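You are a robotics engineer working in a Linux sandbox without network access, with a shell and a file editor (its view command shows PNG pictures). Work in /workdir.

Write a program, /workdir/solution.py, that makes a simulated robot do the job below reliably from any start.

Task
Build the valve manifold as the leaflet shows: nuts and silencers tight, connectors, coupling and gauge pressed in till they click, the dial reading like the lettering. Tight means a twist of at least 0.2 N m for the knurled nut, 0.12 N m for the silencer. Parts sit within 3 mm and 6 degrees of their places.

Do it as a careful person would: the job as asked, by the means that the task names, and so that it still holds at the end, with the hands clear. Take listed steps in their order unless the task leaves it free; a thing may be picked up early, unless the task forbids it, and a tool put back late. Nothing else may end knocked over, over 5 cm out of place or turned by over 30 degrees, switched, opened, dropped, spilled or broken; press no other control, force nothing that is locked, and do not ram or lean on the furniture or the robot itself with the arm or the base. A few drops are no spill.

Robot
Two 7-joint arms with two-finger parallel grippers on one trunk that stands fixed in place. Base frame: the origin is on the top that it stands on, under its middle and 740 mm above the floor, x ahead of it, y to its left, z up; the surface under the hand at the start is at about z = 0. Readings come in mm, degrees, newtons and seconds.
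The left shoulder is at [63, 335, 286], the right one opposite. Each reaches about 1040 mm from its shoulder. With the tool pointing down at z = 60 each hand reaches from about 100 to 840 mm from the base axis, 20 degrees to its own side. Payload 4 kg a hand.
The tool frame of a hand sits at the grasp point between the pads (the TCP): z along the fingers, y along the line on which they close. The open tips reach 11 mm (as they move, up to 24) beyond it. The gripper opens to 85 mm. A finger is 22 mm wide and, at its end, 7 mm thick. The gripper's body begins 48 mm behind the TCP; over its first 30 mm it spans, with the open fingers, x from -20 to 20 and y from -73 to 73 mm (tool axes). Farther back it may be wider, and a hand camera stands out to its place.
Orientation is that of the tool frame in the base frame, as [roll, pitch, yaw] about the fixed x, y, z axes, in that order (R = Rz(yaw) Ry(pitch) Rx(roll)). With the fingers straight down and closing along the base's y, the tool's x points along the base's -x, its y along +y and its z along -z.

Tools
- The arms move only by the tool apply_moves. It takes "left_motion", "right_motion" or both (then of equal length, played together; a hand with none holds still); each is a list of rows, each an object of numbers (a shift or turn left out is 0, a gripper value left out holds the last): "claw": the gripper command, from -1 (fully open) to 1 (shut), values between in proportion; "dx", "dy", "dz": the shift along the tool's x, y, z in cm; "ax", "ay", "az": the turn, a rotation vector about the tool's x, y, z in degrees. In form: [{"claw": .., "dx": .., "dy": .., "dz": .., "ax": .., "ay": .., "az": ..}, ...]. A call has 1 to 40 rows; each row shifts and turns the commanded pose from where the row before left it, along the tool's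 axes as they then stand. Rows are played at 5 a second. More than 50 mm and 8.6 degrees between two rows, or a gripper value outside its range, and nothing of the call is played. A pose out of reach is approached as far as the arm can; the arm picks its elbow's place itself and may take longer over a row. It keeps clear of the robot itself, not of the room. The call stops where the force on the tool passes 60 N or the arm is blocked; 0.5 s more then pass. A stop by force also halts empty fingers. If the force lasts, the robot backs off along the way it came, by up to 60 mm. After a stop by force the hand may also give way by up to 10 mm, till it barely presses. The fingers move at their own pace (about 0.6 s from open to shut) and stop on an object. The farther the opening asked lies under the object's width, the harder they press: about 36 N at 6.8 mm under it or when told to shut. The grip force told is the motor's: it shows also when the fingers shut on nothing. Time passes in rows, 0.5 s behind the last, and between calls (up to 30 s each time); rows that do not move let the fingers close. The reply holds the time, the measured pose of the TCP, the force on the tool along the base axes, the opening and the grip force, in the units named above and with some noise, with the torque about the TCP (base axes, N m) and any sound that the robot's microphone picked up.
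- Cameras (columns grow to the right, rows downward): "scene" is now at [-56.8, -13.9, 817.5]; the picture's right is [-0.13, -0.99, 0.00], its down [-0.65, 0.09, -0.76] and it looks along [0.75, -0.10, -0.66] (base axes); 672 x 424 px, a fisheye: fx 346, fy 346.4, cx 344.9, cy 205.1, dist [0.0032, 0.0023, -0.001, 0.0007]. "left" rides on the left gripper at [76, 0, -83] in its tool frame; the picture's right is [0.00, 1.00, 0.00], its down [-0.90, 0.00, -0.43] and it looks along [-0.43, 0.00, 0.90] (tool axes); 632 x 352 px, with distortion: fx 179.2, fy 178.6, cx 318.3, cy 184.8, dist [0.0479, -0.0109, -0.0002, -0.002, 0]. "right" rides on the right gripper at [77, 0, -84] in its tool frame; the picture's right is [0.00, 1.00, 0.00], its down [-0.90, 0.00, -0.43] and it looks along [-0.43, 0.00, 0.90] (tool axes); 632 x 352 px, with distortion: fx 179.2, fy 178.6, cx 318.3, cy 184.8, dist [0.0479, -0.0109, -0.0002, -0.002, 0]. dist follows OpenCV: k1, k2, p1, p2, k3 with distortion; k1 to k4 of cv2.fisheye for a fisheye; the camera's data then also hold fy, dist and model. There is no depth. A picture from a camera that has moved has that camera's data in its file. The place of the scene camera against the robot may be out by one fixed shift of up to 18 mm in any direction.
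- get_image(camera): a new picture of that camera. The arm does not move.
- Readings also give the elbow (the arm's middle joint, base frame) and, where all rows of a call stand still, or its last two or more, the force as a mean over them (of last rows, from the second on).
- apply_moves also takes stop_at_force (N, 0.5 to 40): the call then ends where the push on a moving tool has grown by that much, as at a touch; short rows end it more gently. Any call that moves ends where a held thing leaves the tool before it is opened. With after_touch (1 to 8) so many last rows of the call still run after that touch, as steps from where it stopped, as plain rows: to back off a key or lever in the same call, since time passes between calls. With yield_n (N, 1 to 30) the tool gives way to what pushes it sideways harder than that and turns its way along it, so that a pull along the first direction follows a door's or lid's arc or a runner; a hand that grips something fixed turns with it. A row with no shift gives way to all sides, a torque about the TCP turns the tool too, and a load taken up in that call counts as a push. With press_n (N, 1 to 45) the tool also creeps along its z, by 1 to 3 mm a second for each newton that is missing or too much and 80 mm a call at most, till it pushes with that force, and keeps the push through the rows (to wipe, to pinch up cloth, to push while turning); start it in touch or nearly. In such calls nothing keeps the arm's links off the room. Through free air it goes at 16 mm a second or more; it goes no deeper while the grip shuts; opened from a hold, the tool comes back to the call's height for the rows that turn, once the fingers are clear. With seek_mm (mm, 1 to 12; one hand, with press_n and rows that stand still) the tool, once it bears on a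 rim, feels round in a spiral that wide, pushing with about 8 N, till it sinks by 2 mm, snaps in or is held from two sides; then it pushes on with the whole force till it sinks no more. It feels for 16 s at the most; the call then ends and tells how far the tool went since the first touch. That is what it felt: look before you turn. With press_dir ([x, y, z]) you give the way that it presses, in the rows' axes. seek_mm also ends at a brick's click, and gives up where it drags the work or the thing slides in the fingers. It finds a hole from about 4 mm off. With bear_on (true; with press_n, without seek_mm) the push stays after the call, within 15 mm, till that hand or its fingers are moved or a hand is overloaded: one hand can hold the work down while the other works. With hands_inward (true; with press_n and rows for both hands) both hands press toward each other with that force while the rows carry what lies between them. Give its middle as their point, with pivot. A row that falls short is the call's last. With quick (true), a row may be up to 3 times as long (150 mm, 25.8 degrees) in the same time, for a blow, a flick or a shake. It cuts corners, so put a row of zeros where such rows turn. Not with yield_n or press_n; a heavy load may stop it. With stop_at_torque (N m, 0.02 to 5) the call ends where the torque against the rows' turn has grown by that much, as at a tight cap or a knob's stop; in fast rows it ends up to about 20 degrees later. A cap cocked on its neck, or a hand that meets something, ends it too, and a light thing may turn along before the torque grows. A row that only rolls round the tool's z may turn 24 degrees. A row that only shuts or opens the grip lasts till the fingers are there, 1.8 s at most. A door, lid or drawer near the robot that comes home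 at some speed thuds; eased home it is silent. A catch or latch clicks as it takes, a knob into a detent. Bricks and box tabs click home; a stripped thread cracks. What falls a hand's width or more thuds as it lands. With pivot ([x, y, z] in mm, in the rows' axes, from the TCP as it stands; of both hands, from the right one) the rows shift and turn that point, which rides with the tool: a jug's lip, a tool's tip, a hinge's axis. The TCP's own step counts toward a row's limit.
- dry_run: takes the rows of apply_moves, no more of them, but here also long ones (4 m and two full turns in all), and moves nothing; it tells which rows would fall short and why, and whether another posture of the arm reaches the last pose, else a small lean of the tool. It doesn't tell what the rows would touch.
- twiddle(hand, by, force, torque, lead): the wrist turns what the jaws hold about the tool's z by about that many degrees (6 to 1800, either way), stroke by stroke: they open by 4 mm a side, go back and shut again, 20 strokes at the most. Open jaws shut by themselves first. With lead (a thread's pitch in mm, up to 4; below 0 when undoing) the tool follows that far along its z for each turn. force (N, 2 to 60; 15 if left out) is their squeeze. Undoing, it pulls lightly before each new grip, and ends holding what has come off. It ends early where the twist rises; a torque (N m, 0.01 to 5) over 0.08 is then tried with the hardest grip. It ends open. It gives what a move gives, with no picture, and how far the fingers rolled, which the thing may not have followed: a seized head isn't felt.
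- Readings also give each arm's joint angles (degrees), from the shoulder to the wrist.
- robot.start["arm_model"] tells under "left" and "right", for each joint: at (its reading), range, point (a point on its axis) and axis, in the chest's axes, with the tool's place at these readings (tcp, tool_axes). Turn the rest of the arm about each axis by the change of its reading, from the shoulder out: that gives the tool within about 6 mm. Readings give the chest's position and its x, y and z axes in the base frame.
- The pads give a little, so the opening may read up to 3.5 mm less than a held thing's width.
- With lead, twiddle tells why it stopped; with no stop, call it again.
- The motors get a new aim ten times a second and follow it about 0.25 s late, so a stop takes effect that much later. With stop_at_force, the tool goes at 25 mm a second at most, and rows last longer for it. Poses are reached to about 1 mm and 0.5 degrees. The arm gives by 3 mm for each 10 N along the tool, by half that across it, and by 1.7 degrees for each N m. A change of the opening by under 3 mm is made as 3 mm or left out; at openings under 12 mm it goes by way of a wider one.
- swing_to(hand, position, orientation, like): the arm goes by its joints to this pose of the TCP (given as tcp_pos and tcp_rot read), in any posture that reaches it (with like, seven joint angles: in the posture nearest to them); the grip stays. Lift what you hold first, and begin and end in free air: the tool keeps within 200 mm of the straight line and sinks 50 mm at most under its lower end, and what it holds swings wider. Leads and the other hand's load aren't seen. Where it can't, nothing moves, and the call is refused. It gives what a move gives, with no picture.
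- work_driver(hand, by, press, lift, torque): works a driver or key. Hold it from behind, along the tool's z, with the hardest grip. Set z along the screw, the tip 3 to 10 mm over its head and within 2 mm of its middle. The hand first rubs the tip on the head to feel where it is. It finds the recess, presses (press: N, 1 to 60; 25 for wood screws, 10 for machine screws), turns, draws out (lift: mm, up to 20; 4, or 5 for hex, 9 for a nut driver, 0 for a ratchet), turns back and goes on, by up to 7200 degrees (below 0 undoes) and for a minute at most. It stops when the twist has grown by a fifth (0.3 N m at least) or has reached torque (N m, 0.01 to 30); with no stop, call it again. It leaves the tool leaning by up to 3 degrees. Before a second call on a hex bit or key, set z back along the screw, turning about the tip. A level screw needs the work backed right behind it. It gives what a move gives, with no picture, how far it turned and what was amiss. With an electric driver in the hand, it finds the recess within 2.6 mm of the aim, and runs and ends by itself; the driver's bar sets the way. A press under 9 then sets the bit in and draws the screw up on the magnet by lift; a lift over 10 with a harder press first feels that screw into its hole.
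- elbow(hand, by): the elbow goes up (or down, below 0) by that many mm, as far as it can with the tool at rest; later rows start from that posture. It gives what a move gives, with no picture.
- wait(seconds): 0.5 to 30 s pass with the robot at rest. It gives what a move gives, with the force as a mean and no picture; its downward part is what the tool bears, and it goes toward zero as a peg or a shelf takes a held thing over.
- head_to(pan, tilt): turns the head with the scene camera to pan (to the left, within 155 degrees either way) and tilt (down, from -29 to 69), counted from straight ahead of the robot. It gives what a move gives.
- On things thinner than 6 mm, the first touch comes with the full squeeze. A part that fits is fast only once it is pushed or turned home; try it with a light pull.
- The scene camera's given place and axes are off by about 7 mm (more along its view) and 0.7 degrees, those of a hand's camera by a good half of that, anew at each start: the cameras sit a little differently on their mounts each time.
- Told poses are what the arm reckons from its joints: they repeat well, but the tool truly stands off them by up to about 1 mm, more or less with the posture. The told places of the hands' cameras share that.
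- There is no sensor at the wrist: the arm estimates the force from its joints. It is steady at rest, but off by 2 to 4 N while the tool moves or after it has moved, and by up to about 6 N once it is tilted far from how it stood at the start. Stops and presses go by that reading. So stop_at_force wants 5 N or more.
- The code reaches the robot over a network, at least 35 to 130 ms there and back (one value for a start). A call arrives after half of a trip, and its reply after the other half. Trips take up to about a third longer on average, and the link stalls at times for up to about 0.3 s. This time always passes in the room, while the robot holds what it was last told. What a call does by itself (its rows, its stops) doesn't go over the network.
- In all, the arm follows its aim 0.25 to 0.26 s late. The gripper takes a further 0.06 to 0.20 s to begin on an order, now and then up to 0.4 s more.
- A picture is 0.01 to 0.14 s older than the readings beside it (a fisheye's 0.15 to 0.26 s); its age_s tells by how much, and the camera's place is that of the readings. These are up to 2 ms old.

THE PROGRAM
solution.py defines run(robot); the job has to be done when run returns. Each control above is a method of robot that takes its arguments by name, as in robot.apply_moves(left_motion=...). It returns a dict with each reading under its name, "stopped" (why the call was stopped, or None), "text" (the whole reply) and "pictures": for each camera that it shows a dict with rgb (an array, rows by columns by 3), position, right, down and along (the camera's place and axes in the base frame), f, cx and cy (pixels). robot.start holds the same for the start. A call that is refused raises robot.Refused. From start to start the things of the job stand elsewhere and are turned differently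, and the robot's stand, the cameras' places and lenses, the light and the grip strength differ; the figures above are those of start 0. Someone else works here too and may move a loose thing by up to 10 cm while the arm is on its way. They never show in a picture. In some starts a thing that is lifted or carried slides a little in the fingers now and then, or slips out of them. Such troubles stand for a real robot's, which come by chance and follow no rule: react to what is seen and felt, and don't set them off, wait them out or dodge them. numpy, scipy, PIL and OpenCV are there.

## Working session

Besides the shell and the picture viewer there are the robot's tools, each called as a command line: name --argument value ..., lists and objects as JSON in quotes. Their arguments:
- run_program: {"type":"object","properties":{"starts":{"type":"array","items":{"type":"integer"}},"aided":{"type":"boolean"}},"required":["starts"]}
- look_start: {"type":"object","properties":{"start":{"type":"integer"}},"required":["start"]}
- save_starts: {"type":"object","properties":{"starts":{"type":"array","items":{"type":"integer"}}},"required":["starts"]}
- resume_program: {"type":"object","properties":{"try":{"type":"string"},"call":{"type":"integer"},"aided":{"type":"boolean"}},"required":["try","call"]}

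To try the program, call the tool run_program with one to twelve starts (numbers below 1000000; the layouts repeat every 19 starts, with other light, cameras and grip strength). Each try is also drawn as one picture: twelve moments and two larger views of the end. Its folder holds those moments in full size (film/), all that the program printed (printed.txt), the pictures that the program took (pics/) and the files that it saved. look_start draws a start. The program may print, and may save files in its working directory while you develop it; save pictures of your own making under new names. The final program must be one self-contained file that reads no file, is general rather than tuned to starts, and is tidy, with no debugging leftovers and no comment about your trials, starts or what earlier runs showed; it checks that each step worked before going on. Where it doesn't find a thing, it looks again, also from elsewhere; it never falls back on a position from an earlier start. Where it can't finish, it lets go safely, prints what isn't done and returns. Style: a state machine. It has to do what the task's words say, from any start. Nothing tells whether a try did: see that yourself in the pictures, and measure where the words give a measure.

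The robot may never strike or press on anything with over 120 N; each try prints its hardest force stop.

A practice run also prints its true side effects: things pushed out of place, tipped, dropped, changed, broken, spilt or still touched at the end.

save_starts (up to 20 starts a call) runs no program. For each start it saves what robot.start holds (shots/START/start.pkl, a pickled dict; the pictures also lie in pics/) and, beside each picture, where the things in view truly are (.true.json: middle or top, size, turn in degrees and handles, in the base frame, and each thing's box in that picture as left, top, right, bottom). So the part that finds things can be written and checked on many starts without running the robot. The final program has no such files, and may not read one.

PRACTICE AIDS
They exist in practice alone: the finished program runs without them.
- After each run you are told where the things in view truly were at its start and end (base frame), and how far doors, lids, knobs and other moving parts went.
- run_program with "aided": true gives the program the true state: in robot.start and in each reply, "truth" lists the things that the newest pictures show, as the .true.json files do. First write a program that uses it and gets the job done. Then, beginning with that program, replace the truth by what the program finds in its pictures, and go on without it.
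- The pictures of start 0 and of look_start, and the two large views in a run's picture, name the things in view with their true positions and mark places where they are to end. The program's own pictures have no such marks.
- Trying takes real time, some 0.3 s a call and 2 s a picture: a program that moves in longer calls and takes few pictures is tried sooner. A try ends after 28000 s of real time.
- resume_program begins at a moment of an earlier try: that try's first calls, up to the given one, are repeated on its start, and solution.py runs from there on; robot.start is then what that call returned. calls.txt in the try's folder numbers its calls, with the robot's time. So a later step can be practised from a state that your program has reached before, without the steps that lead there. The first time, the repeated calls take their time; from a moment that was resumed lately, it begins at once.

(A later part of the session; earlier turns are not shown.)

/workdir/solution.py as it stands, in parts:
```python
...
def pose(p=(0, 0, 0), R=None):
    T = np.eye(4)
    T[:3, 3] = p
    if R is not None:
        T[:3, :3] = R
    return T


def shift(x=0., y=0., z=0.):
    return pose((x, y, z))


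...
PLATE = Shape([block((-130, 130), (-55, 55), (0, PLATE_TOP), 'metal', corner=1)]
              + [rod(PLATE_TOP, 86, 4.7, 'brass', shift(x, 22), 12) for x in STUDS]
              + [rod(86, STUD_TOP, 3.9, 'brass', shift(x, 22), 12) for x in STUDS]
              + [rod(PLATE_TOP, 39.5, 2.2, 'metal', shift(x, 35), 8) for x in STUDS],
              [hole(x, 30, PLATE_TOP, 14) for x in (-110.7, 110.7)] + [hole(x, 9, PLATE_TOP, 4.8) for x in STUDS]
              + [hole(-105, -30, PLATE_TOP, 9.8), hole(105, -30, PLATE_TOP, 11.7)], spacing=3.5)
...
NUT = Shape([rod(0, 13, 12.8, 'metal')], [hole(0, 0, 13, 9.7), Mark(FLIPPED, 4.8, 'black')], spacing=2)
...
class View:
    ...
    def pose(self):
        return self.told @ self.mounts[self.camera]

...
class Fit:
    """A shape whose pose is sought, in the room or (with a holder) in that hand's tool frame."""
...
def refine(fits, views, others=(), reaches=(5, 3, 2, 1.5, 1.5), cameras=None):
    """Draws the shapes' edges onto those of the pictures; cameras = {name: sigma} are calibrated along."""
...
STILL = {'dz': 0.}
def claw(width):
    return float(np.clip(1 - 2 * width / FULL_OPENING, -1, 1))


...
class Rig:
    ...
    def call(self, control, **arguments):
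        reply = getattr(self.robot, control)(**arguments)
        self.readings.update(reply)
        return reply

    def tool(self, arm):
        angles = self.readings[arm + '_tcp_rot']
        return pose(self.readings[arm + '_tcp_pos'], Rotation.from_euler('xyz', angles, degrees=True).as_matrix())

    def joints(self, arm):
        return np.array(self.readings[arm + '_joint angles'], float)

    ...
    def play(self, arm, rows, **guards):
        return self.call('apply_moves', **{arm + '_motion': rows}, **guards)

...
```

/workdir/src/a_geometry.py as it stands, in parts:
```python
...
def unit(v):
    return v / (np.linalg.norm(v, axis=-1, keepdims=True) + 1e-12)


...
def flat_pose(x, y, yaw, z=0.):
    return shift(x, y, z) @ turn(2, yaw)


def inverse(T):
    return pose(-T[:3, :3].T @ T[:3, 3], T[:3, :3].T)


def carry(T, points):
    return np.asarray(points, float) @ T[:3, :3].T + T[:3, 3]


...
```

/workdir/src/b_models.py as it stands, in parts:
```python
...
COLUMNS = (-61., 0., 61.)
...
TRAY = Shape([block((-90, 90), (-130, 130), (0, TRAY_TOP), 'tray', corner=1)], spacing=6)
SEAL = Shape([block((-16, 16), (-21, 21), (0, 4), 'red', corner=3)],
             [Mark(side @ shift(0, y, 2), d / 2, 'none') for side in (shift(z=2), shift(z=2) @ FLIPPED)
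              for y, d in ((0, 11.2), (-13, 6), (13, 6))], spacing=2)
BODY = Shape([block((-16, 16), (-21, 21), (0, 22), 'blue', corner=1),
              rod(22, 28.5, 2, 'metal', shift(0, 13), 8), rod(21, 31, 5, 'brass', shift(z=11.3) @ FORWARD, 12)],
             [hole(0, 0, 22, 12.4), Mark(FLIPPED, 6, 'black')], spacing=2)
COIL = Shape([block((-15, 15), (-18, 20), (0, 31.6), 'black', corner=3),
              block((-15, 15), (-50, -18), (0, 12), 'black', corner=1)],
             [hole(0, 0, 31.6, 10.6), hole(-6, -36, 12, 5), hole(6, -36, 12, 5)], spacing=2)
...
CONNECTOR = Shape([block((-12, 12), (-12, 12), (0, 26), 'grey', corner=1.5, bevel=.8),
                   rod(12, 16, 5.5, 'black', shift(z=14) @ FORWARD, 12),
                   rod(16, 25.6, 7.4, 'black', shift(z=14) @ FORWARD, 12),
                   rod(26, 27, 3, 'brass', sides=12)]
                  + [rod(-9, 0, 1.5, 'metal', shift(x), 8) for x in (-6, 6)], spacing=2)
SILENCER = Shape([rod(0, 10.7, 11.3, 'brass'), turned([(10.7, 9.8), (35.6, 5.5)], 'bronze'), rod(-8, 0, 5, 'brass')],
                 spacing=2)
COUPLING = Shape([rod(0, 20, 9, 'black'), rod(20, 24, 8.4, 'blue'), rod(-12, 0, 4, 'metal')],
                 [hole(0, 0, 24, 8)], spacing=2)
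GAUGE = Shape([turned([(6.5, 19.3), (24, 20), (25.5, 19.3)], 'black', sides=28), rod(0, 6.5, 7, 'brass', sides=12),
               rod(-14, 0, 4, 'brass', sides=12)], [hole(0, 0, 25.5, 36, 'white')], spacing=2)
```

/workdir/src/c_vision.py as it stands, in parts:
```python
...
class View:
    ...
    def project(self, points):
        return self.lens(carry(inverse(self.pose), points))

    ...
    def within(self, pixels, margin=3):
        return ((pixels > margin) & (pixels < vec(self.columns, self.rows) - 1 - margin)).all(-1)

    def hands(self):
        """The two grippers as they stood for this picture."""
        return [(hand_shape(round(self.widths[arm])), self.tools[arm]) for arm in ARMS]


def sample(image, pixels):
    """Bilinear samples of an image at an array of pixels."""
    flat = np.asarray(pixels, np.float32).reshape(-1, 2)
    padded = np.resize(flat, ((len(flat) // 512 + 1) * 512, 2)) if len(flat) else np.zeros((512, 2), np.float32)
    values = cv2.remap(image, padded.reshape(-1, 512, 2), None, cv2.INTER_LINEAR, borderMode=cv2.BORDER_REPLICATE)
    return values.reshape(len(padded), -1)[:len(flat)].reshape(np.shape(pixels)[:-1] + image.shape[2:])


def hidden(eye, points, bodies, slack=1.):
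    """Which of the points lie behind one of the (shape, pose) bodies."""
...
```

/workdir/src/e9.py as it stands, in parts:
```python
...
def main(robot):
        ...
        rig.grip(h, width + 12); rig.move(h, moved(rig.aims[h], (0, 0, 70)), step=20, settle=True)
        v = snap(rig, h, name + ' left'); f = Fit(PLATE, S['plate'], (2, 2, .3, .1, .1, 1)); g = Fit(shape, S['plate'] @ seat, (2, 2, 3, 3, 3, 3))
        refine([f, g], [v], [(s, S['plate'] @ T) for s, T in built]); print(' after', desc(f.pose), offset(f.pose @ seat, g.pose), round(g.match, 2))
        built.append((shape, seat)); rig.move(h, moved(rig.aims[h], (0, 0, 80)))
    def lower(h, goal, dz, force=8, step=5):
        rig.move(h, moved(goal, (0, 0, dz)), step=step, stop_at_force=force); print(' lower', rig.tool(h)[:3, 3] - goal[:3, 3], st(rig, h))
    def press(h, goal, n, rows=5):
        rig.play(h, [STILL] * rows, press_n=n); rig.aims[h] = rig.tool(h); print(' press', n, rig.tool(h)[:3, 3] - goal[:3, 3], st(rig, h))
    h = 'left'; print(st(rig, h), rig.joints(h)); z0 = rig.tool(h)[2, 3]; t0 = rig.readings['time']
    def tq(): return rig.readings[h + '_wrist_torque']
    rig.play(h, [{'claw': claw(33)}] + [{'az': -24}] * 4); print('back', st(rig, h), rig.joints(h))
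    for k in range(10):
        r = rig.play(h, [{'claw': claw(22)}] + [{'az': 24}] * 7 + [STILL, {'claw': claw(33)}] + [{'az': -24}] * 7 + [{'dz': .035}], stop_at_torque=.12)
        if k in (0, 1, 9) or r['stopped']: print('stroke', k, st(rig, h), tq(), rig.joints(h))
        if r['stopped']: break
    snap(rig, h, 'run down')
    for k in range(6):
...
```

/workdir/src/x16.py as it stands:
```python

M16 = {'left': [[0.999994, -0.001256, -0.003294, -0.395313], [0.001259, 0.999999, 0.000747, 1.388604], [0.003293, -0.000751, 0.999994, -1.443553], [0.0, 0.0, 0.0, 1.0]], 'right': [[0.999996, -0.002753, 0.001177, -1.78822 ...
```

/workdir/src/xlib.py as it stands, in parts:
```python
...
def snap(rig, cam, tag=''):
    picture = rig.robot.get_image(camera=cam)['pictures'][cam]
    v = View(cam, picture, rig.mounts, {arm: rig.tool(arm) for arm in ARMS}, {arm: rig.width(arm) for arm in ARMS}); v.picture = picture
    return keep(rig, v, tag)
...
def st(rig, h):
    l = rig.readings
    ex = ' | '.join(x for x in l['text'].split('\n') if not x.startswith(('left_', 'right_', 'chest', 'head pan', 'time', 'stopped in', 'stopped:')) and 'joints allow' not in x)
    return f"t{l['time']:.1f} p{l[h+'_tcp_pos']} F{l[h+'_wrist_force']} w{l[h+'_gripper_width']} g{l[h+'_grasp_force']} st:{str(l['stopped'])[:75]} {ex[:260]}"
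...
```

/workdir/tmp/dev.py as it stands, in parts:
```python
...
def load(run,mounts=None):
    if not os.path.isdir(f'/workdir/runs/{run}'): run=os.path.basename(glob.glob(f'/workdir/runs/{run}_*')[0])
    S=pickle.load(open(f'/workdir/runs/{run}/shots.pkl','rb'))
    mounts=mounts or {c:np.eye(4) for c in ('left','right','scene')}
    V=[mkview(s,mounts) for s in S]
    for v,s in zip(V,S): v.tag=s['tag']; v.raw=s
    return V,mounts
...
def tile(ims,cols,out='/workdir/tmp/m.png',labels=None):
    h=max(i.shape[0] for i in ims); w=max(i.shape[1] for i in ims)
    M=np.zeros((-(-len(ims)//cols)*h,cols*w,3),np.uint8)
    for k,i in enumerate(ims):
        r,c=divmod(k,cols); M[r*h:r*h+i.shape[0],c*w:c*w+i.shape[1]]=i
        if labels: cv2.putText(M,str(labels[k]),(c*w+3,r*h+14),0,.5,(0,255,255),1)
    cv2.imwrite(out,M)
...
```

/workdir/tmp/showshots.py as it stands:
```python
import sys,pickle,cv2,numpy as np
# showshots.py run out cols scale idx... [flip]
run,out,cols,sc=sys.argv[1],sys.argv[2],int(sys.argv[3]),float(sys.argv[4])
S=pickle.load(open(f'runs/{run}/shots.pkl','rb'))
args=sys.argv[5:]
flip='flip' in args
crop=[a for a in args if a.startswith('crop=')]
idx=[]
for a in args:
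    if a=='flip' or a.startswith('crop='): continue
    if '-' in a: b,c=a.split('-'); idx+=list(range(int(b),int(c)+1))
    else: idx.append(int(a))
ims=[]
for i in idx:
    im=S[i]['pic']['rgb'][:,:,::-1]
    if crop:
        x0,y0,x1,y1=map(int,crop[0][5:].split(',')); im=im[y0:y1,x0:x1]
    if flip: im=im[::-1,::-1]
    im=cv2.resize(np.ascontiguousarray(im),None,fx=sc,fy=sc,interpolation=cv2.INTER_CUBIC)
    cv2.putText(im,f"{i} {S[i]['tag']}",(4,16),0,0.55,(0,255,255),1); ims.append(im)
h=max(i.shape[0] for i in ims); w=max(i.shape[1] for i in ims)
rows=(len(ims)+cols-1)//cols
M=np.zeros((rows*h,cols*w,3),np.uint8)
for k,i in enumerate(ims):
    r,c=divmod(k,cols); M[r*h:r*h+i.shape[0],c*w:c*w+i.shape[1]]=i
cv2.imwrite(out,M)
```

```bash
cd /workdir; cat runs/012_start16/printed.txt | cut -c1-520
```

```text
t168.7 p[257.1, 28.8, 116.0] F[1.7, 1.4, 2.8] w24.9 g38.1 st:None taken [ 55.1  23.1  -1.9 118.9   1.3  37.8 -41.5]
back t171.2 p[256.0, 29.4, 116.2] F[-1.0, -0.5, 1.7] w33.2 g0.0 st:None  [102.6  36.9  67.6 120.4 -44.2  53.1 -89.3]
stroke 0 t176.8 p[256.6, 29.2, 116.0] F[-0.1, 1.0, 0.6] w33.2 g0.1 st:None  [-0.2, 0.27, -0.09] [102.   36.1  66.2 120.5 -43.4  52.1 -90.1]
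stroke 1 t178.1 p[256.5, 28.9, 116.1] F[0.0, 0.8, 1.6] w26.4 g17.6 st:stopped in row 2 (left hand): the torque grew by the amount asked; the comm  [-0.1, 0.08, 0.06] [101.2  35.3  64.1 120.  -41.4  51.2 -90.2]
 twiddle t187.0 p[256.4, 28.4, 115.3] F[-0.6, 0.9, 0.1] w39.2 g0.0 st:None fingers rolled: 150.0 | strokes: 2 16.5
 twiddle t198.3 p[256.4, 28.5, 115.0] F[1.2, 2.1, 0.8] w40.5 g0.1 st:None fingers rolled: 150.0 | strokes: 2 22.1
 twiddle t216.1 p[256.3, 29.4, 115.2] F[-0.4, 1.4, 0.0] w40.5 g0.0 st:None fingers rolled: 150.0 | strokes: 2 17.8
 twiddle t233.9 p[256.6, 28.2, 115.5] F[0.1, 1.9, 0.8] w38.1 g0.0 st:None fingers rolled: 150.0 | strokes: 2 17.9
 twiddle t245.4 p[256.2, 29.6, 115.8] F[-0.9, 0.9, -0.1] w40.5 g0.0 st:None fingers rolled: 150.0 | strokes: 2 22.0
 twiddle t256.8 p[256.7, 28.4, 115.2] F[-1.2, 1.1, 2.0] w40.5 g0.0 st:None fingers rolled: 150.0 | strokes: 2 22.6
[(np.float64(2.0), -0.19, ''), (np.float64(3.5), 0.26, ''), (np.float64(5.3), -0.02, ''), (np.float64(6.8), -0.01, ''), (np.float64(8.5), -0.01, ''), (np.float64(10.4), -0.15, ''), (np.float64(11.8), 0.01, ''), (np.float64(13.8), -0.09, ''), (np.float64(15.3), -0.11, ''), (np.float64(17.1), -0.05, ''), (np.float64(18.6), -0.09, ''), (np.float64(20.2), -0.19, ''), (np.float64(21.9), -0.09, ''), (np.float64(23.4), 0.04, '')]
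 after p[234.85  35.86   0.02] yaw-106.54 tilt0.00 [-0.06  0.51  2.63  0.79 -0.16 -0.13] 0.94
conn fit [-0.57 -0.71 -0.04  0.12 -0.09 -0.56] 0.96
 grip t302.2 p[300.9, -262.9, 51.9] F[-1.6, -0.3, 1.4] w24.0 g37.6 st:None 
 in hand [ 0.53 -0.99  0.73  0.11  0.22  0.17] 0.95 [0.37 0.54 0.58 0.8  1.09 0.81]
 plate p[236.53  36.28   0.2 ] yaw-106.40 tilt0.08 0.93 in hand [-0.17 -0.54  1.04  0.54  0.6   0.3 ] 0.97
 lower [-0.45  0.96  6.19] t335.4 p[223.3, 39.8, 102.5] F[-1.6, -0.8, 1.6] w24.0 g38.1 st:stopped in row 4 (right hand): the force on the tool changed by as much as  
 seek [-0.75  0.36 -0.01] t344.6 p[221.5, 40.4, 96.3] F[-1.7, -0.8, 1.9] w24.0 g37.8 st:stopped in row 3 (right hand): it sank and bears again, or is held from two the right tool went since the first touch: [-1.5, 0.9, -5.6] | heard: snap stopped in row 3 (right hand): it sank and bears again, or is held from two sides; the commanded pose is now the measured one ['left_mean force', 'right_mean force', "right joints allow a turn about the tool's z of", 'the right tool went since the first touch', 'heard', 'stopped i
 press 32 [-0.45  1.36 -0.81] t346.2 p[221.8, 41.4, 95.5] F[-6.5, -7.0, 31.2] w24.0 g38.0 st:None 
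 after p[236.72  36.12   0.36] yaw-106.40 tilt0.11 [-0.31 -0.02 -0.05  0.8  -0.16 -0.23] 0.81
gauge fit [-0.44 -1.92 -0.04  0.45  0.17  0.03] 0.84
 grip t361.6 p[433.1, -314.6, 53.7] F[-0.4, -1.0, 1.0] w40.0 g38.2 st:None 
 in hand [-0.33 -0.35  0.23  0.49  1.47 -0.34] 0.84 [0.25 0.44 0.37 0.55 0.66 1.86]
 plate p[236.89  35.99   0.02] yaw-106.48 tilt0.09 0.93 in hand [-0.66 -0.03  0.52  0.63  0.93 -0.29] 0.8
 lower [ 0.35 -0.35 13.81] t395.6 p[239.9, 146.5, 73.7] F[-1.2, 0.0, 1.0] w40.0 g37.4 st:stopped in row 4 (right hand): the force on the tool changed by as much as  
 seek [-0.45 -0.35 -0.49] t400.7 p[237.1, 145.0, 59.4] F[-0.9, -1.8, 2.6] w40.0 g37.6 st:stopped in row 3 (right hand): it sank and bears again, or is held from two the right tool went since the first touch: [-2.6, -1.4, -14.2] | heard: snap stopped in row 3 (right hand): it sank and bears again, or is held from two sides; the commanded pose is now the measured one ['left_mean force', 'right_mean force', "right joints allow a turn about the tool's z of", 'the right tool went since the first touch', 'heard', 'stoppe
 press 32 [-0.45 -0.25 -0.59] t402.3 p[237.1, 145.1, 59.3] F[-4.3, -11.6, 32.4] w40.0 g37.9 st:None 
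 after p[236.77  36.24  -0.01] yaw-106.50 tilt0.12 [-0.07 -0.49 -0.63  0.4   0.3  -0.25] 0.9
coupling fit [-0.21 -1.    0.08  0.2   0.14 -0.04] 0.95
 grip t417.7 p[373.0, -380.0, 50.1] F[-0.5, -0.5, 0.9] w18.7 g38.1 st:None 
 in hand [-0.51 -0.07  0.05  0.94 -0.42  0.03] 0.84 [0.31 0.71 0.9  1.06 0.94 2.96]
 plate p[236.35  36.14   0.  ] yaw-106.43 tilt0.08 0.95 in hand [-0.21  0.    1.23  1.22 -0.55  0.12] 0.85
 lower [-0.01 -0.19 12.62] t452.1 p[175.1, -53.9, 68.6] F[-2.0, -1.2, 1.5] w18.7 g37.9 st:stopped in row 3 (right hand): the force on the tool changed by as much as  
 seek [-0.31 -0.19 -1.78] t456.7 p[176.8, -55.9, 54.2] F[-1.7, -1.1, 2.6] w18.7 g38.1 st:stopped in row 3 (right hand): it sank and bears again, or is held from two the right tool went since the first touch: [1.8, -1.9, -14.6] | heard: snap stopped in row 3 (right hand): it sank and bears again, or is held from two sides; the commanded pose is now the measured one ['left_mean force', 'right_mean force', "right joints allow a turn about the tool's z of", 'the right tool went since the first touch', 'heard', 'stopped
 press 32 [-0.01 -0.29 -3.38] t458.3 p[177.1, -56.0, 52.6] F[-2.7, -5.1, 29.5] w18.7 g37.5 st:None 
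 after p[236.48  36.59   0.22] yaw-106.47 tilt0.14 [-0.   -0.1   0.43  0.14 -0.15  0.09] 0.94
```

```bash
cd /workdir; python - <<'E'
s=open('src/e9.py').read()
i=s.index("    h = 'left'; print(st")
s=s[:i]+"""    h = 'left'; print(st(rig, h), rig.joints(h)); seat = shift(0, 22, 86)
    def height():
        v = snap(rig, h, 'nut'); f = Fit(PLATE, S['plate'], (2, 2, .3, .1, .1, 1)); g = Fit(NUT, pose(np.r_[(S['plate'] @ seat)[:2, 3], rig.tool(h)[2, 3] - 27]), (.3, .3, 3, .5, .5, 1))
        refine([f, g], [v], [(s, S['plate'] @ T) for s, T in built]); return f'z {g.pose[2, 3]:.2f} m {g.match:.2f}'
    print(height())
    rig.play(h, [{'claw': claw(33)}] + [{'az': -12}] * 4); print('back', st(rig, h), rig.joints(h))
    for k in range(18):
        r = rig.play(h, [{'claw': claw(22)}] + [{'az': 24}] * 4 + [STILL, {'claw': claw(33)}] + [{'az': -24}] * 4 + [{'dz': .02}])
        if k % 6 == 5 or r['stopped']: print('stroke', k, st(rig, h), rig.joints(h), height())
        if r['stopped']: break
    for k in range(16):
        r = rig.call('twiddle', hand=h, by=90, force=15, lead=.75, torque=.3); print(' twiddle', st(rig, h), rig.joints(h)[[2, 6]])
        rolled = r['fingers rolled']; rig.play(h, [{'az': -rolled / 4}] * 4)
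        if r['stopped']: break
    print(height())
    for t in (.3, .45, .7, 1, 1.5):
        r = rig.call('twiddle', hand=h, by=90, force=15, lead=.75, torque=t); print(' twiddle', t, st(rig, h), rig.joints(h)[[2, 6]])
        rolled = r['fingers rolled']; rig.play(h, [{'az': -rolled / 4}] * 4)
    print(height())
"""
open('src/e10.py','w').write(s)
E
cat src/[a-e]_*.py src/xlib.py src/x16.py src/e10.py > solution.py; python - <<'E'
import pickle
S=pickle.load(open('/workdir/runs/012_start16/shots.pkl','rb'))
print([(i,s['tag']) for i,s in enumerate(S)])
E
python tmp/showshots.py 012_start16 tmp/m.png 3 4 4 5 10 11 16 17 crop=240,90,390,220 flip
```

```text
[(0, 'run down'), (1, 'nut left'), (2, 'conn pre'), (3, 'conn held'), (4, 'conn shown'), (5, 'conn shown'), (6, 'conn over'), (7, 'conn left'), (8, 'gauge pre'), (9, 'gauge held'), (10, 'gauge shown'), (11, 'gauge shown'), (12, 'gauge over'), (13, 'gauge left'), (14, 'coupling pre'), (15, 'coupling held'), (16, 'coupling shown'), (17, 'coupling shown'), (18, 'coupling over'), (19, 'coupling left')]
```

View /workdir/tmp/m.png

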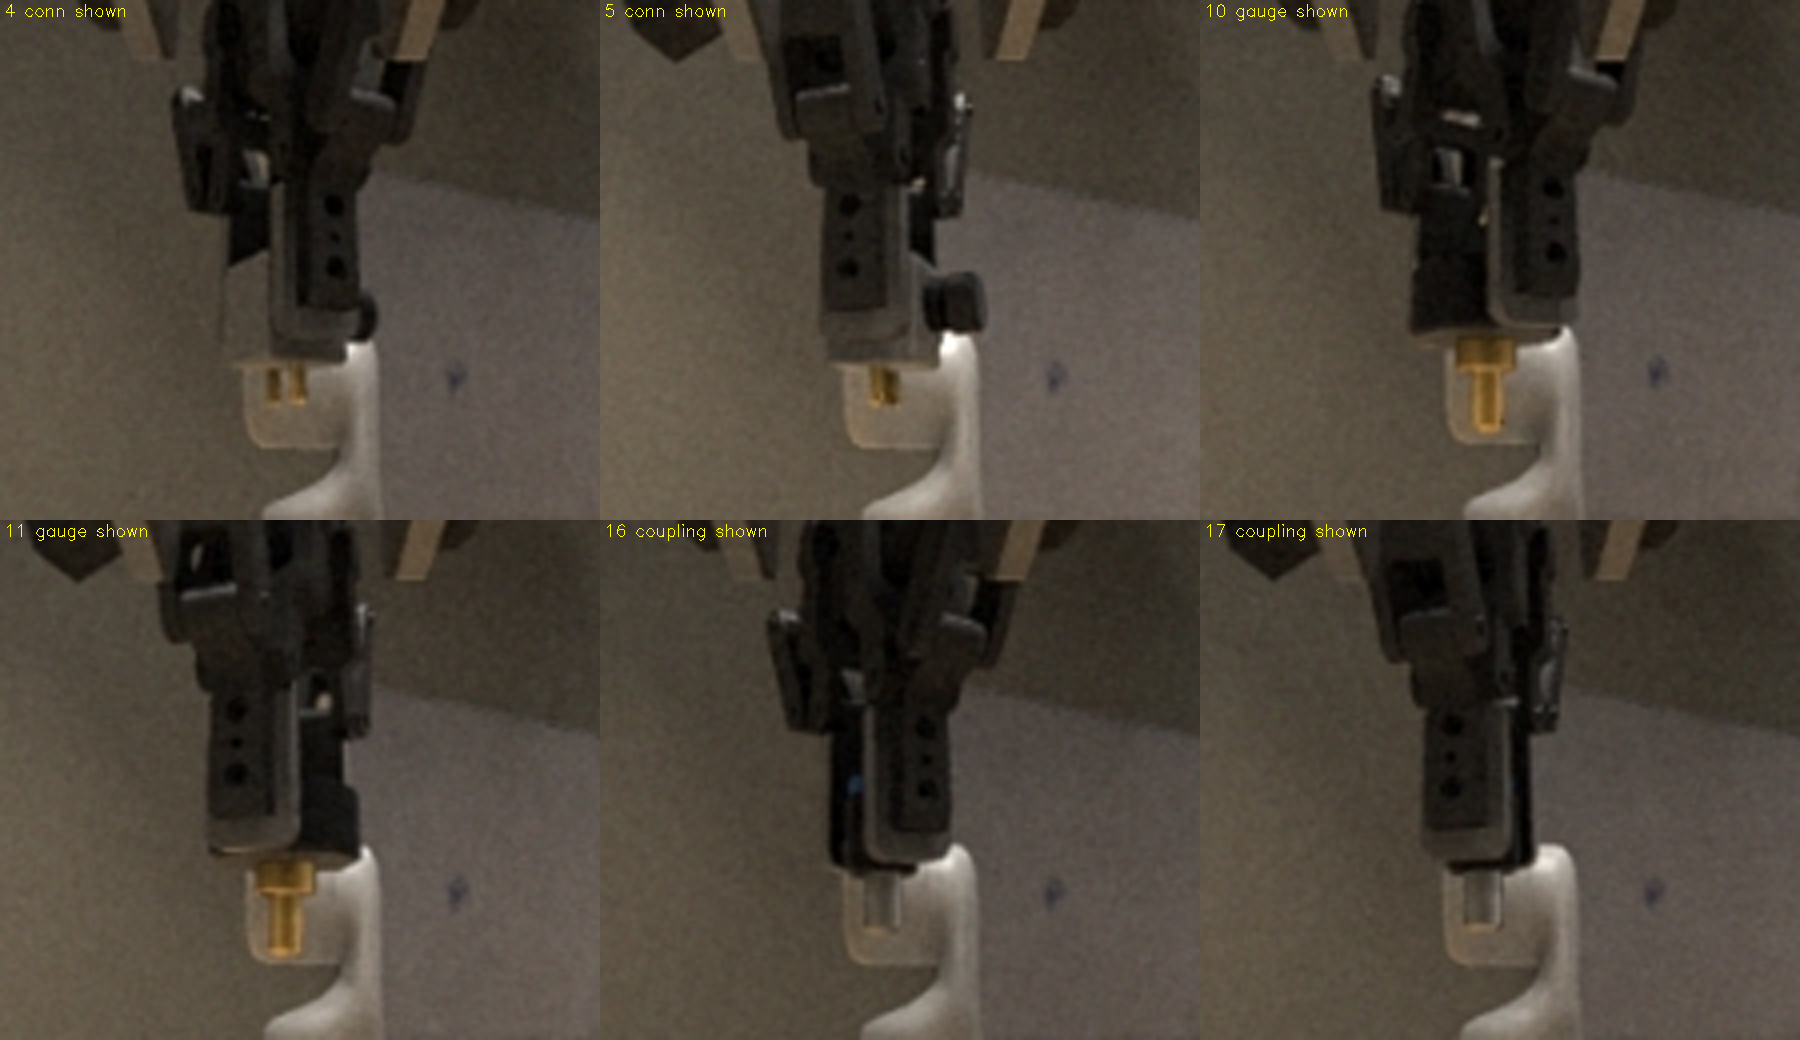

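resume_program --try "011_start16" --call 94

```text
start 16: the program ran to its end; ended at 385 s after 49 calls; force stops 0; side effects: none; picture: runs/013_start16/film.png
truly, at the start (base frame, mm): valve manifold middle [235.0, 35.0, 49.0], turned -107.0 degrees; seal plate middle [253.0, 420.0, 31.0], turned -108.0 degrees; valve body middle [325.0, 397.0, 37.0], turned -108.0 degrees; solenoid coil middle [418.0, 368.0, 38.0], turned -108.0 degrees; seal plate middle [235.0, 362.0, 31.0], turned -108.0 degrees; valve body middle [306.0, 339.0, 37.0], turned -108.0 degrees; solenoid coil middle [400.0, 310.0, 38.0], turned -108.0 degrees; seal plate middle [216.0, 304.0, 31.0], turned -108.0 degrees; valve body middle [288.0, 281.0, 37.0], turned -108.0 degrees; solenoid coil middle [381.0, 252.0, 38.0], turned -108.0 degrees; knurled nut middle [227.0, -267.0, 29.0], turned -176.0 degrees; coil connector middle [293.0, -263.0, 31.0], turned -86.0 degrees; knurled nut middle [231.0, -328.0, 29.0], turned -176.0 degrees; coil connector middle [297.0, -324.0, 31.0], turned -86.0 degrees; knurled nut middle [235.0, -389.0, 29.0], turned -176.0 degrees; coil connector middle [301.0, -384.0, 31.0], turned -86.0 degrees
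truly, at the end (base frame, mm): valve manifold middle [236.0, 35.0, 49.0], turned -107.0 degrees; seal plate middle [253.0, 420.0, 31.0], turned -108.0 degrees; valve body middle [325.0, 397.0, 37.0], turned -108.0 degrees; solenoid coil middle [418.0, 368.0, 38.0], turned -108.0 degrees; valve body middle [306.0, 339.0, 37.0], turned -108.0 degrees; solenoid coil middle [400.0, 310.0, 38.0], turned -108.0 degrees; seal plate middle [256.0, 29.0, 30.0], turned -107.0 degrees; valve body middle [252.0, 31.0, 46.0], turned -108.0 degrees; solenoid coil middle [243.0, 33.0, 70.0], turned -108.0 degrees; knurled nut middle [257.0, 29.0, 92.0], turned 135.0 degrees; coil connector middle [293.0, -263.0, 31.0], turned -86.0 degrees; knurled nut middle [231.0, -328.0, 29.0], turned -176.0 degrees; coil connector middle [297.0, -324.0, 31.0], turned -86.0 degrees; knurled nut middle [235.0, -389.0, 29.0], turned -176.0 degrees; coil connector middle [301.0, -384.0, 31.0], turned -86.0 degrees; silencer middle [479.0, -263.0, 11.0], turned -160.0 degrees
t168.7 p[257.1, 28.8, 116.3] F[1.7, 1.4, 2.8] w24.9 g38.0 st:None taken [ 55.1  23.1  -1.9 118.9   1.3  37.8 -41.5]
z 92.84 m 0.75
back t170.9 p[256.0, 29.2, 116.0] F[-0.9, 1.3, 0.2] w33.2 g0.1 st:None  [ 64.9  23.   10.7 119.2  -6.8  38.2 -81. ]
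stroke 5 t195.4 p[256.0, 29.0, 115.8] F[0.3, 1.5, 0.7] w33.2 g0.0 st:None  [ 65.   23.1  11.  119.2  -7.3  38.3 -80.6] z 91.04 m 0.86
stroke 11 t219.8 p[255.7, 29.4, 113.9] F[-0.9, 1.7, 0.1] w33.2 g0.1 st:None  [ 64.6  23.2  10.4 119.5  -6.8  37.6 -81.3] z 89.63 m 0.88
stroke 17 t244.8 p[255.7, 29.6, 112.7] F[-0.4, 0.9, 0.5] w33.2 g0.1 st:None  [ 64.6  23.3  10.3 119.6  -6.8  37.4 -81. ] z 87.35 m 0.81
 twiddle t252.4 p[256.5, 29.3, 112.5] F[0.5, 1.1, 1.6] w38.1 g0.0 st:None fingers rolled: 90.0 | strokes: 2 [-14.7  -7.6]
 twiddle t261.9 p[256.9, 28.9, 111.9] F[-0.2, 1.8, 0.6] w38.1 g0.0 st:None fingers rolled: 90.0 | strokes: 2 [11.   9.2]
 twiddle t271.3 p[257.0, 28.8, 112.1] F[-0.3, 1.6, 0.2] w38.1 g0.0 st:None fingers rolled: 90.0 | strokes: 2 [31.2 23.1]
 twiddle t280.6 p[256.7, 29.0, 111.8] F[0.2, 0.4, 0.8] w38.1 g0.2 st:None fingers rolled: 90.0 | strokes: 2 [32.3 23.1]
 twiddle t290.0 p[257.0, 28.7, 111.8] F[0.3, 0.4, 0.1] w38.1 g0.0 st:None fingers rolled: 90.0 | strokes: 2 [31.1 23.4]
 twiddle t299.3 p[256.6, 28.7, 111.8] F[0.5, 1.3, 0.8] w38.1 g0.0 st:None fingers rolled: 90.0 | strokes: 2 [32.8 24. ]
 twiddle t313.1 p[256.9, 28.9, 111.8] F[0.1, 1.4, 0.4] w38.1 g0.0 st:the twist at the wrist rose to the torque asked for fingers rolled: 11.0 | strokes: 2 [ 71.5 -17.1]
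z 85.49 m 0.72
 twiddle 0.3 t326.5 p[257.1, 29.0, 111.8] F[-0.2, 1.0, 0.6] w40.0 g0.0 st:the twist at the wrist rose to the torque asked for fingers rolled: 12.0 | strokes: 2 [ 68.8 -15.1]
 twiddle 0.45 t339.9 p[257.0, 29.0, 111.7] F[-1.1, 0.7, 1.8] w40.0 g0.0 st:the twist at the wrist rose to the torque asked for fingers rolled: 11.0 | strokes: 2 [ 65.1 -11.2]
 twiddle 0.7 t357.4 p[256.5, 29.0, 111.2] F[-0.2, 1.1, -0.4] w39.6 g0.0 st:None fingers rolled: 90.0 | strokes: 2 [ 36.4 -12.4]
 twiddle 1 t367.4 p[256.6, 29.1, 111.8] F[0.5, 0.7, 0.2] w40.7 g0.1 st:None fingers rolled: 90.0 | strokes: 2 [ 33.  -14.9]
 twiddle 1.5 t383.2 p[255.9, 29.2, 111.3] F[-0.3, 0.2, 0.3] w40.7 g0.1 st:None fingers rolled: 90.0 | strokes: 2 [ 28.8 -19.2]
z 85.13 m 0.95
```

```bash
cd /workdir; head -12 runs/013_start16/printed.txt | cut -c1-300
```

```text
t168.7 p[257.1, 28.8, 116.3] F[1.7, 1.4, 2.8] w24.9 g38.0 st:None taken [ 55.1  23.1  -1.9 118.9   1.3  37.8 -41.5]
z 92.84 m 0.75
back t170.9 p[256.0, 29.2, 116.0] F[-0.9, 1.3, 0.2] w33.2 g0.1 st:None  [ 64.9  23.   10.7 119.2  -6.8  38.2 -81. ]
stroke 5 t195.4 p[256.0, 29.0, 115.8] F[0.3, 1.5, 0.7] w33.2 g0.0 st:None  [ 65.   23.1  11.  119.2  -7.3  38.3 -80.6] z 91.04 m 0.86
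stroke 11 t219.8 p[255.7, 29.4, 113.9] F[-0.9, 1.7, 0.1] w33.2 g0.1 st:None  [ 64.6  23.2  10.4 119.5  -6.8  37.6 -81.3] z 89.63 m 0.88
stroke 17 t244.8 p[255.7, 29.6, 112.7] F[-0.4, 0.9, 0.5] w33.2 g0.1 st:None  [ 64.6  23.3  10.3 119.6  -6.8  37.4 -81. ] z 87.35 m 0.81
 twiddle t252.4 p[256.5, 29.3, 112.5] F[0.5, 1.1, 1.6] w38.1 g0.0 st:None fingers rolled: 90.0 | strokes: 2 [-14.7  -7.6]
 twiddle t261.9 p[256.9, 28.9, 111.9] F[-0.2, 1.8, 0.6] w38.1 g0.0 st:None fingers rolled: 90.0 | strokes: 2 [11.   9.2]
 twiddle t271.3 p[257.0, 28.8, 112.1] F[-0.3, 1.6, 0.2] w38.1 g0.0 st:None fingers rolled: 90.0 | strokes: 2 [31.2 23.1]
 twiddle t280.6 p[256.7, 29.0, 111.8] F[0.2, 0.4, 0.8] w38.1 g0.2 st:None fingers rolled: 90.0 | strokes: 2 [32.3 23.1]
 twiddle t290.0 p[257.0, 28.7, 111.8] F[0.3, 0.4, 0.1] w38.1 g0.0 st:None fingers rolled: 90.0 | strokes: 2 [31.1 23.4]
 twiddle t299.3 p[256.6, 28.7, 111.8] F[0.5, 1.3, 0.8] w38.1 g0.0 st:None fingers rolled: 90.0 | strokes: 2 [32.8 24. ]
```

```bash
cd /workdir; sed -i "s/rod(-9, 0, 1.5, 'metal', shift(x), 8)/rod(-9, 0, 2, 'brass', shift(x), 8)/; s/rod(-12, 0, 4, 'metal')\]/rod(-13, 0, 4.6, 'metal', sides=12)]/" src/b_models.py
cat >> tmp/dev.py <<'E'
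def layout(n):
    s=19+n
    return load(os.path.basename(glob.glob(f'/workdir/runs/00[89]_start{s}')[0]))[0]
def truth(n):
    import json
    return json.load(open(f'/workdir/shots/{n}/pics/000_scene.true.json'))['things']
E
cat > tmp/s1.py <<'E'
exec(open('/workdir/tmp/dev.py').read())
ims=[];lab=[]
for n in (0,3,4,7,12,15):
    V=layout(n)
    for k in (0,6,7,8) if 0 else (7,):
        v=V[k]; ims.append(v.rgb[:,:,::-1]); lab.append(n)
    L=np.log(v.rgb.astype(np.float32)+6); L=cv2.GaussianBlur(L,(0,0),.7)
    u=L[...,0]-L[...,2]; w=L[...,1]-(L[...,0]+L[...,2])/2
    ims.append(cv2.applyColorMap(np.clip((u+.2)*230,0,255).astype(np.uint8),cv2.COLORMAP_TURBO)); lab.append('u')
    ims.append(cv2.applyColorMap(np.clip((w+.15)*850,0,255).astype(np.uint8),cv2.COLORMAP_TURBO)); lab.append('v')
tile([cv2.resize(np.ascontiguousarray(i),None,fx=.75,fy=.75,interpolation=cv2.INTER_AREA) for i in ims],3,labels=lab)
E
python tmp/s1.py; ls shots
```

```text
0
1
10
11
12
13
14
15
16
17
18
2
3
4
5
6
7
8
9
```

View /workdir/tmp/m.png

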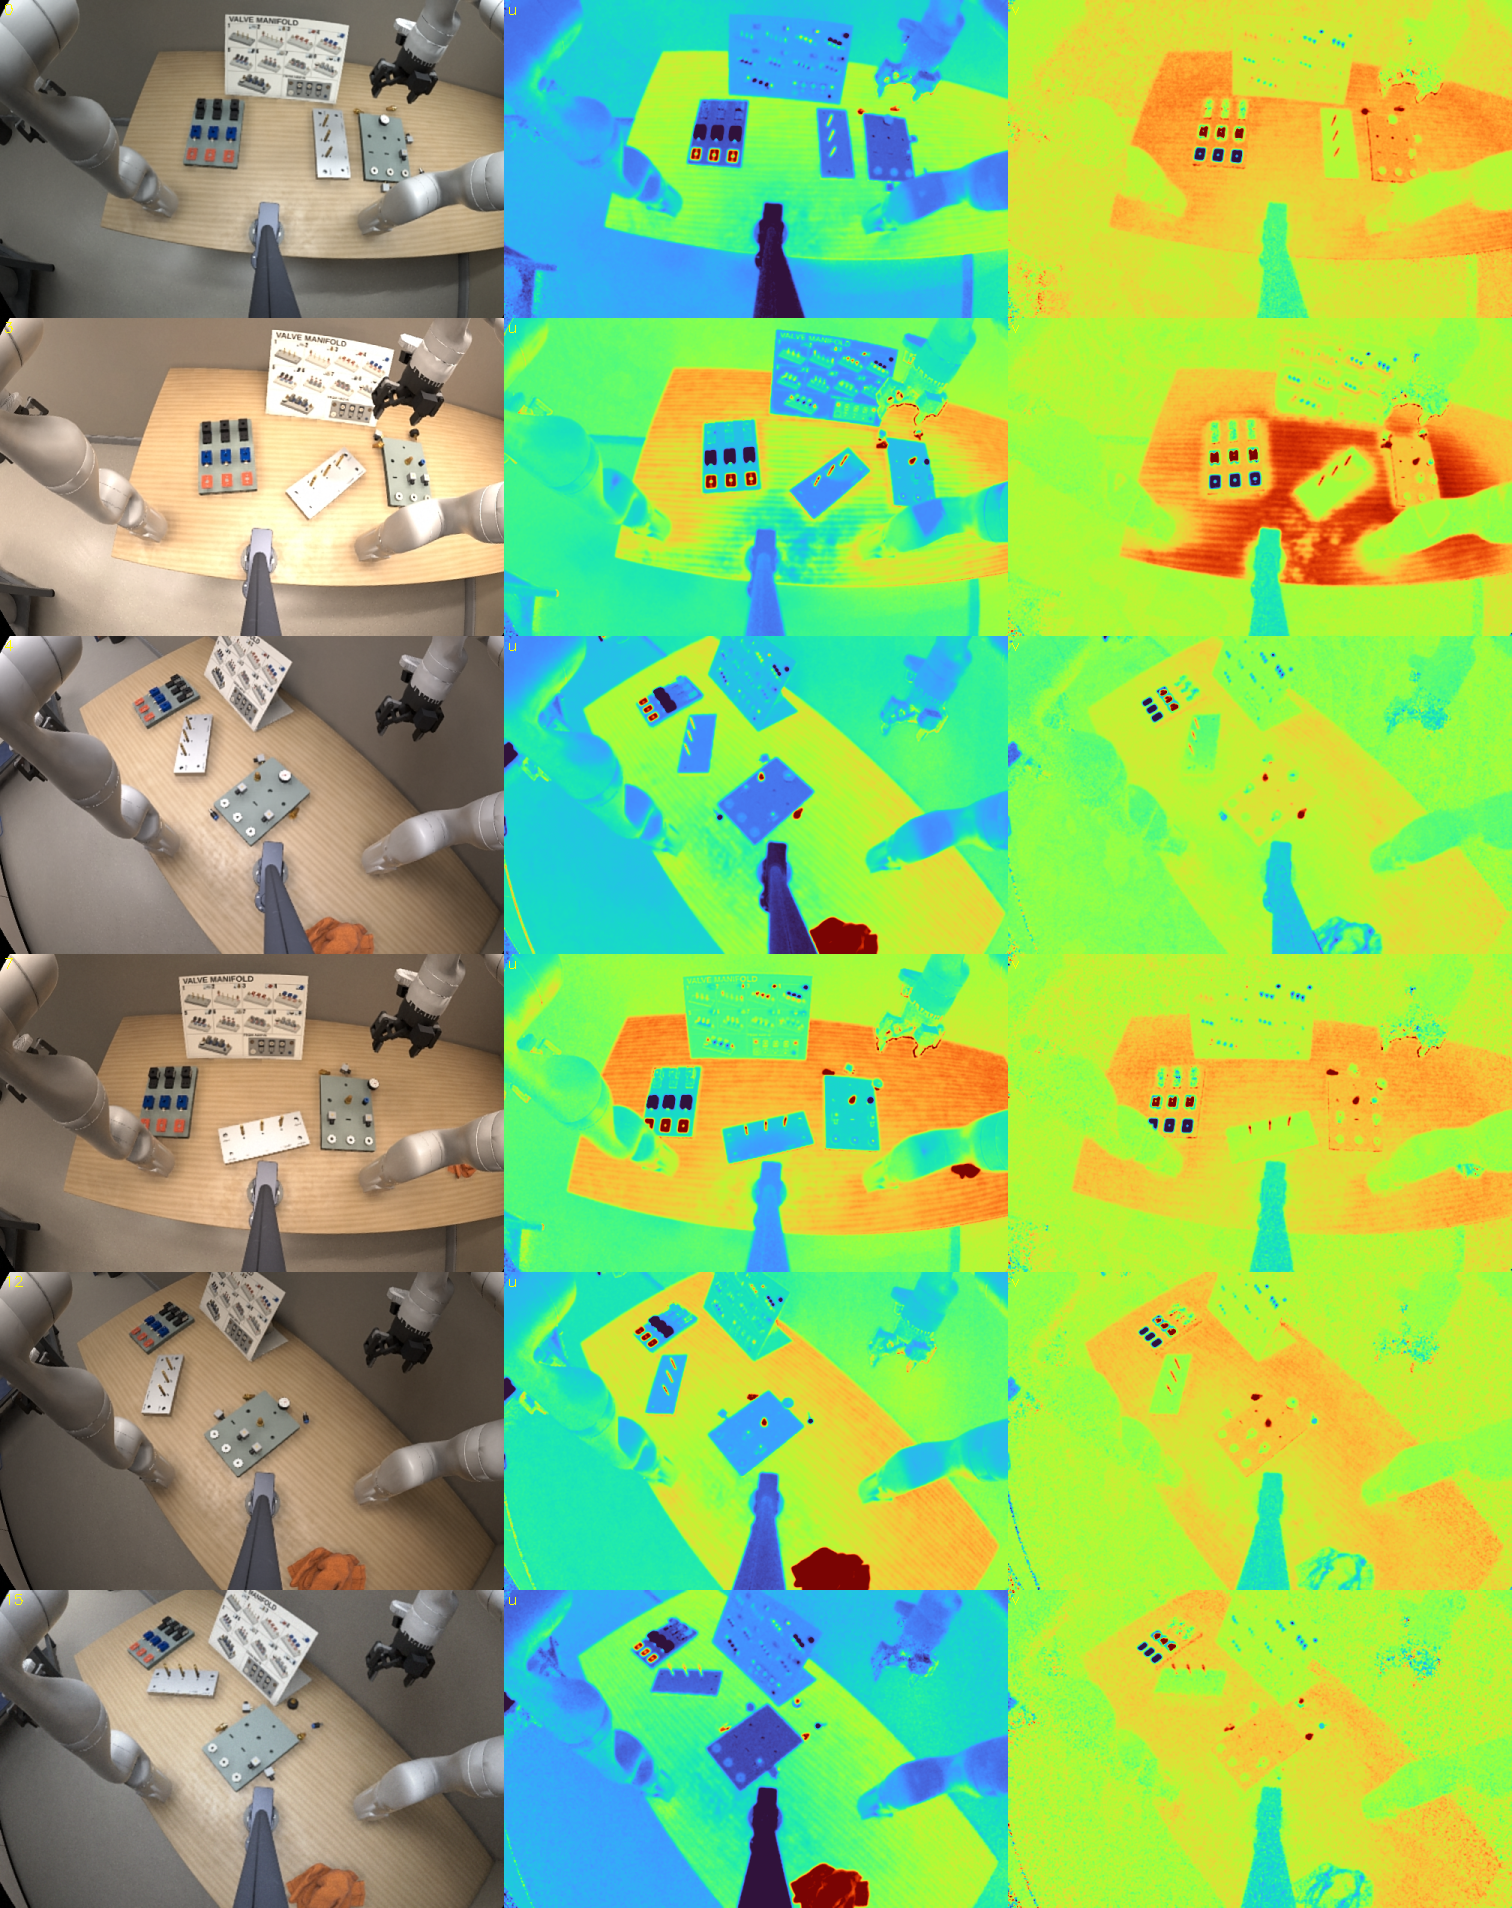

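```bash
cd /workdir; cat > tmp/k2.py <<'E'
exec(open('/workdir/tmp/dev.py').read())
import collections
M=pickle.load(open('tmp/m004.pkl','rb'))
V,_=load('004',M)
A=flat_pose(328,332.17,-107.49)@shift(-.8,0); B=flat_pose(337.44,-323.05,-86.04)@shift(-1.8,0); P=flat_pose(235,35.7,-106.55)
W=[(PLATE,P),(TRAY,A),(TRAY,B)]+[(s,A@shift(x,y,z)) for x in COLUMNS for s,y,z in((SEAL,-98.7,29),(BODY,-18.5,22),(COIL,89.4,22))]+[(s,B@shift(x,y,22)) for x in COLUMNS for s,y in((NUT,-104.7),(CONNECTOR,-31.8))]+[(SILENCER,B@shift(0,33,22)),(COUPLING,B@shift(61,32.5,22)),(GAUGE,B@shift(0,97,22))]
S=collections.defaultdict(list)
def feat(rgb):
    L=np.log(cv2.GaussianBlur(rgb.astype(np.float32),(0,0),.7)+6)
    return np.stack([L[...,0]-L[...,2],L[...,1]-(L[...,0]+L[...,2])/2,L.mean(2)],-1)
for v in V[:30]:
    F=feat(v.rgb)
    g=np.stack(np.meshgrid(np.arange(100,560,10.),np.arange(-500,500,10.),[0.]),-1).reshape(-1,3)
    px=v.project(g); ok=v.within(px)&(carry(inverse(v.pose),g)[:,2]>0); g=g[ok]; px=px[ok]; ok=~hidden(v.eye,g,W+v.hands(),-3)
    f=sample(F,px[ok]); ref=np.median(f,0); S['wood'].append(f-ref)
    for sh,T in W:
        p,n,a,c=sh.skin; p=carry(T,p); n=n@T[:3,:3].T
        ok=((unit(v.eye-p)*n).sum(1)>.3)&v.within(v.project(p))&(np.linalg.norm(p-v.eye,axis=1)<330)&(carry(inverse(v.pose),p)[:,2]>0)
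        p,c,n=p[ok],c[ok],n[ok]; ok=~hidden(v.eye,p+.7*n,W+v.hands())
        f=sample(F,v.project(p[ok]))-ref
        for k in set(c[ok]):
            nm=[n_ for n_ in 'PLATE TRAY SEAL BODY COIL NUT CONNECTOR SILENCER COUPLING GAUGE'.split() if globals()[n_] is sh][0]
            for lab,m in (('top',n[ok][:,2]>.7),('side',n[ok][:,2]<=.7)):
                S[f'{k} {nm} {lab}'].append(f[(c[ok]==k)&m])
for k in sorted(S):
    f=np.concatenate(S[k])
    if len(f)>30: print(f'{k:26s}{len(f):7d}',np.median(f,0),(np.percentile(f,84,axis=0)-np.percentile(f,16,axis=0))/2)
E
python tmp/k2.py
```

```text
black BODY top                341 [-2.3  -0.12 -1.85] [0.4  0.22 0.49]
black COIL side              4324 [-0.35 -0.02 -1.76] [0.08 0.03 0.71]
black COIL top               6300 [-0.39 -0.06 -1.34] [0.03 0.02 0.22]
black CONNECTOR side           90 [-0.36 -0.02 -1.55] [0.05 0.03 0.48]
black CONNECTOR top           175 [-0.36 -0.05 -1.38] [0.05 0.02 0.46]
black COUPLING side           204 [-0.4   0.01 -1.93] [0.07 0.03 0.43]
black GAUGE side              496 [-0.32 -0.01 -1.69] [0.08 0.03 0.34]
black NUT top                 140 [-0.24 -0.02 -0.66] [0.06 0.03 0.41]
black PLATE top               254 [-0.38 -0.05 -0.72] [0.04 0.01 0.49]
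blue BODY side               2218 [-2.23  0.08 -1.48] [0.69 0.21 0.36]
blue BODY top                3562 [-2.05  0.09 -0.74] [0.63 0.17 0.56]
blue COUPLING top             172 [-1.25 -0.11 -0.53] [0.21 0.03 0.29]
brass BODY side                76 [-0.27 -0.02 -0.56] [0.3  0.09 0.33]
brass BODY top                191 [-0.3  -0.01  0.2 ] [0.23 0.05 0.38]
brass CONNECTOR side           48 [-0.08  0.01 -0.12] [0.12 0.02 0.18]
brass CONNECTOR top            84 [ 0.56  0.19 -0.13] [0.34 0.12 0.23]
brass PLATE side             1318 [ 0.26  0.08 -0.65] [0.22 0.06 0.25]
brass PLATE top               144 [ 0.28  0.12 -0.17] [0.43 0.09 0.58]
brass SILENCER side           107 [ 0.29  0.16 -0.88] [0.15 0.05 0.12]
brass SILENCER top             88 [ 0.2   0.09 -0.54] [0.29 0.06 0.56]
bronze SILENCER side          324 [ 0.58  0.13 -1.12] [0.1  0.03 0.16]
bronze SILENCER top            77 [ 0.46  0.08 -0.56] [0.11 0.02 0.24]
grey CONNECTOR side          1383 [-0.4  -0.01 -0.91] [0.03 0.02 0.29]
grey CONNECTOR top           1755 [-0.41 -0.05 -0.02] [0.03 0.01 0.24]
metal BODY side               124 [-1.24 -0.1  -1.2 ] [0.7  0.06 0.58]
metal BODY top                 50 [-0.54 -0.08 -0.12] [0.1  0.03 0.4 ]
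metal NUT side                520 [-0.34  0.01 -0.44] [0.03 0.02 0.15]
metal NUT top                 938 [-0.31 -0.04  0.03] [0.13 0.01 0.38]
metal PLATE side             1285 [-0.01 -0.01 -0.47] [0.06 0.01 0.17]
metal PLATE top             17571 [-0.41 -0.05  0.31] [0.02 0.   0.17]
none SEAL top                 345 [ 0.33 -0.22 -0.6 ] [0.56 0.13 0.38]
red SEAL side                 336 [ 0.78 -0.28 -1.11] [0.13 0.03 0.23]
red SEAL top                 2653 [ 0.66 -0.29 -0.22] [0.1  0.02 0.15]
tray TRAY side                280 [-0.24  0.01 -0.85] [0.02 0.01 0.14]
tray TRAY top                5415 [-0.43  0.   -0.25] [0.01 0.01 0.26]
white GAUGE top               744 [-0.36 -0.04  0.19] [0.06 0.01 0.5 ]
wood                        37333 [0. 0. 0.] [0.04 0.01 0.1 ]
```

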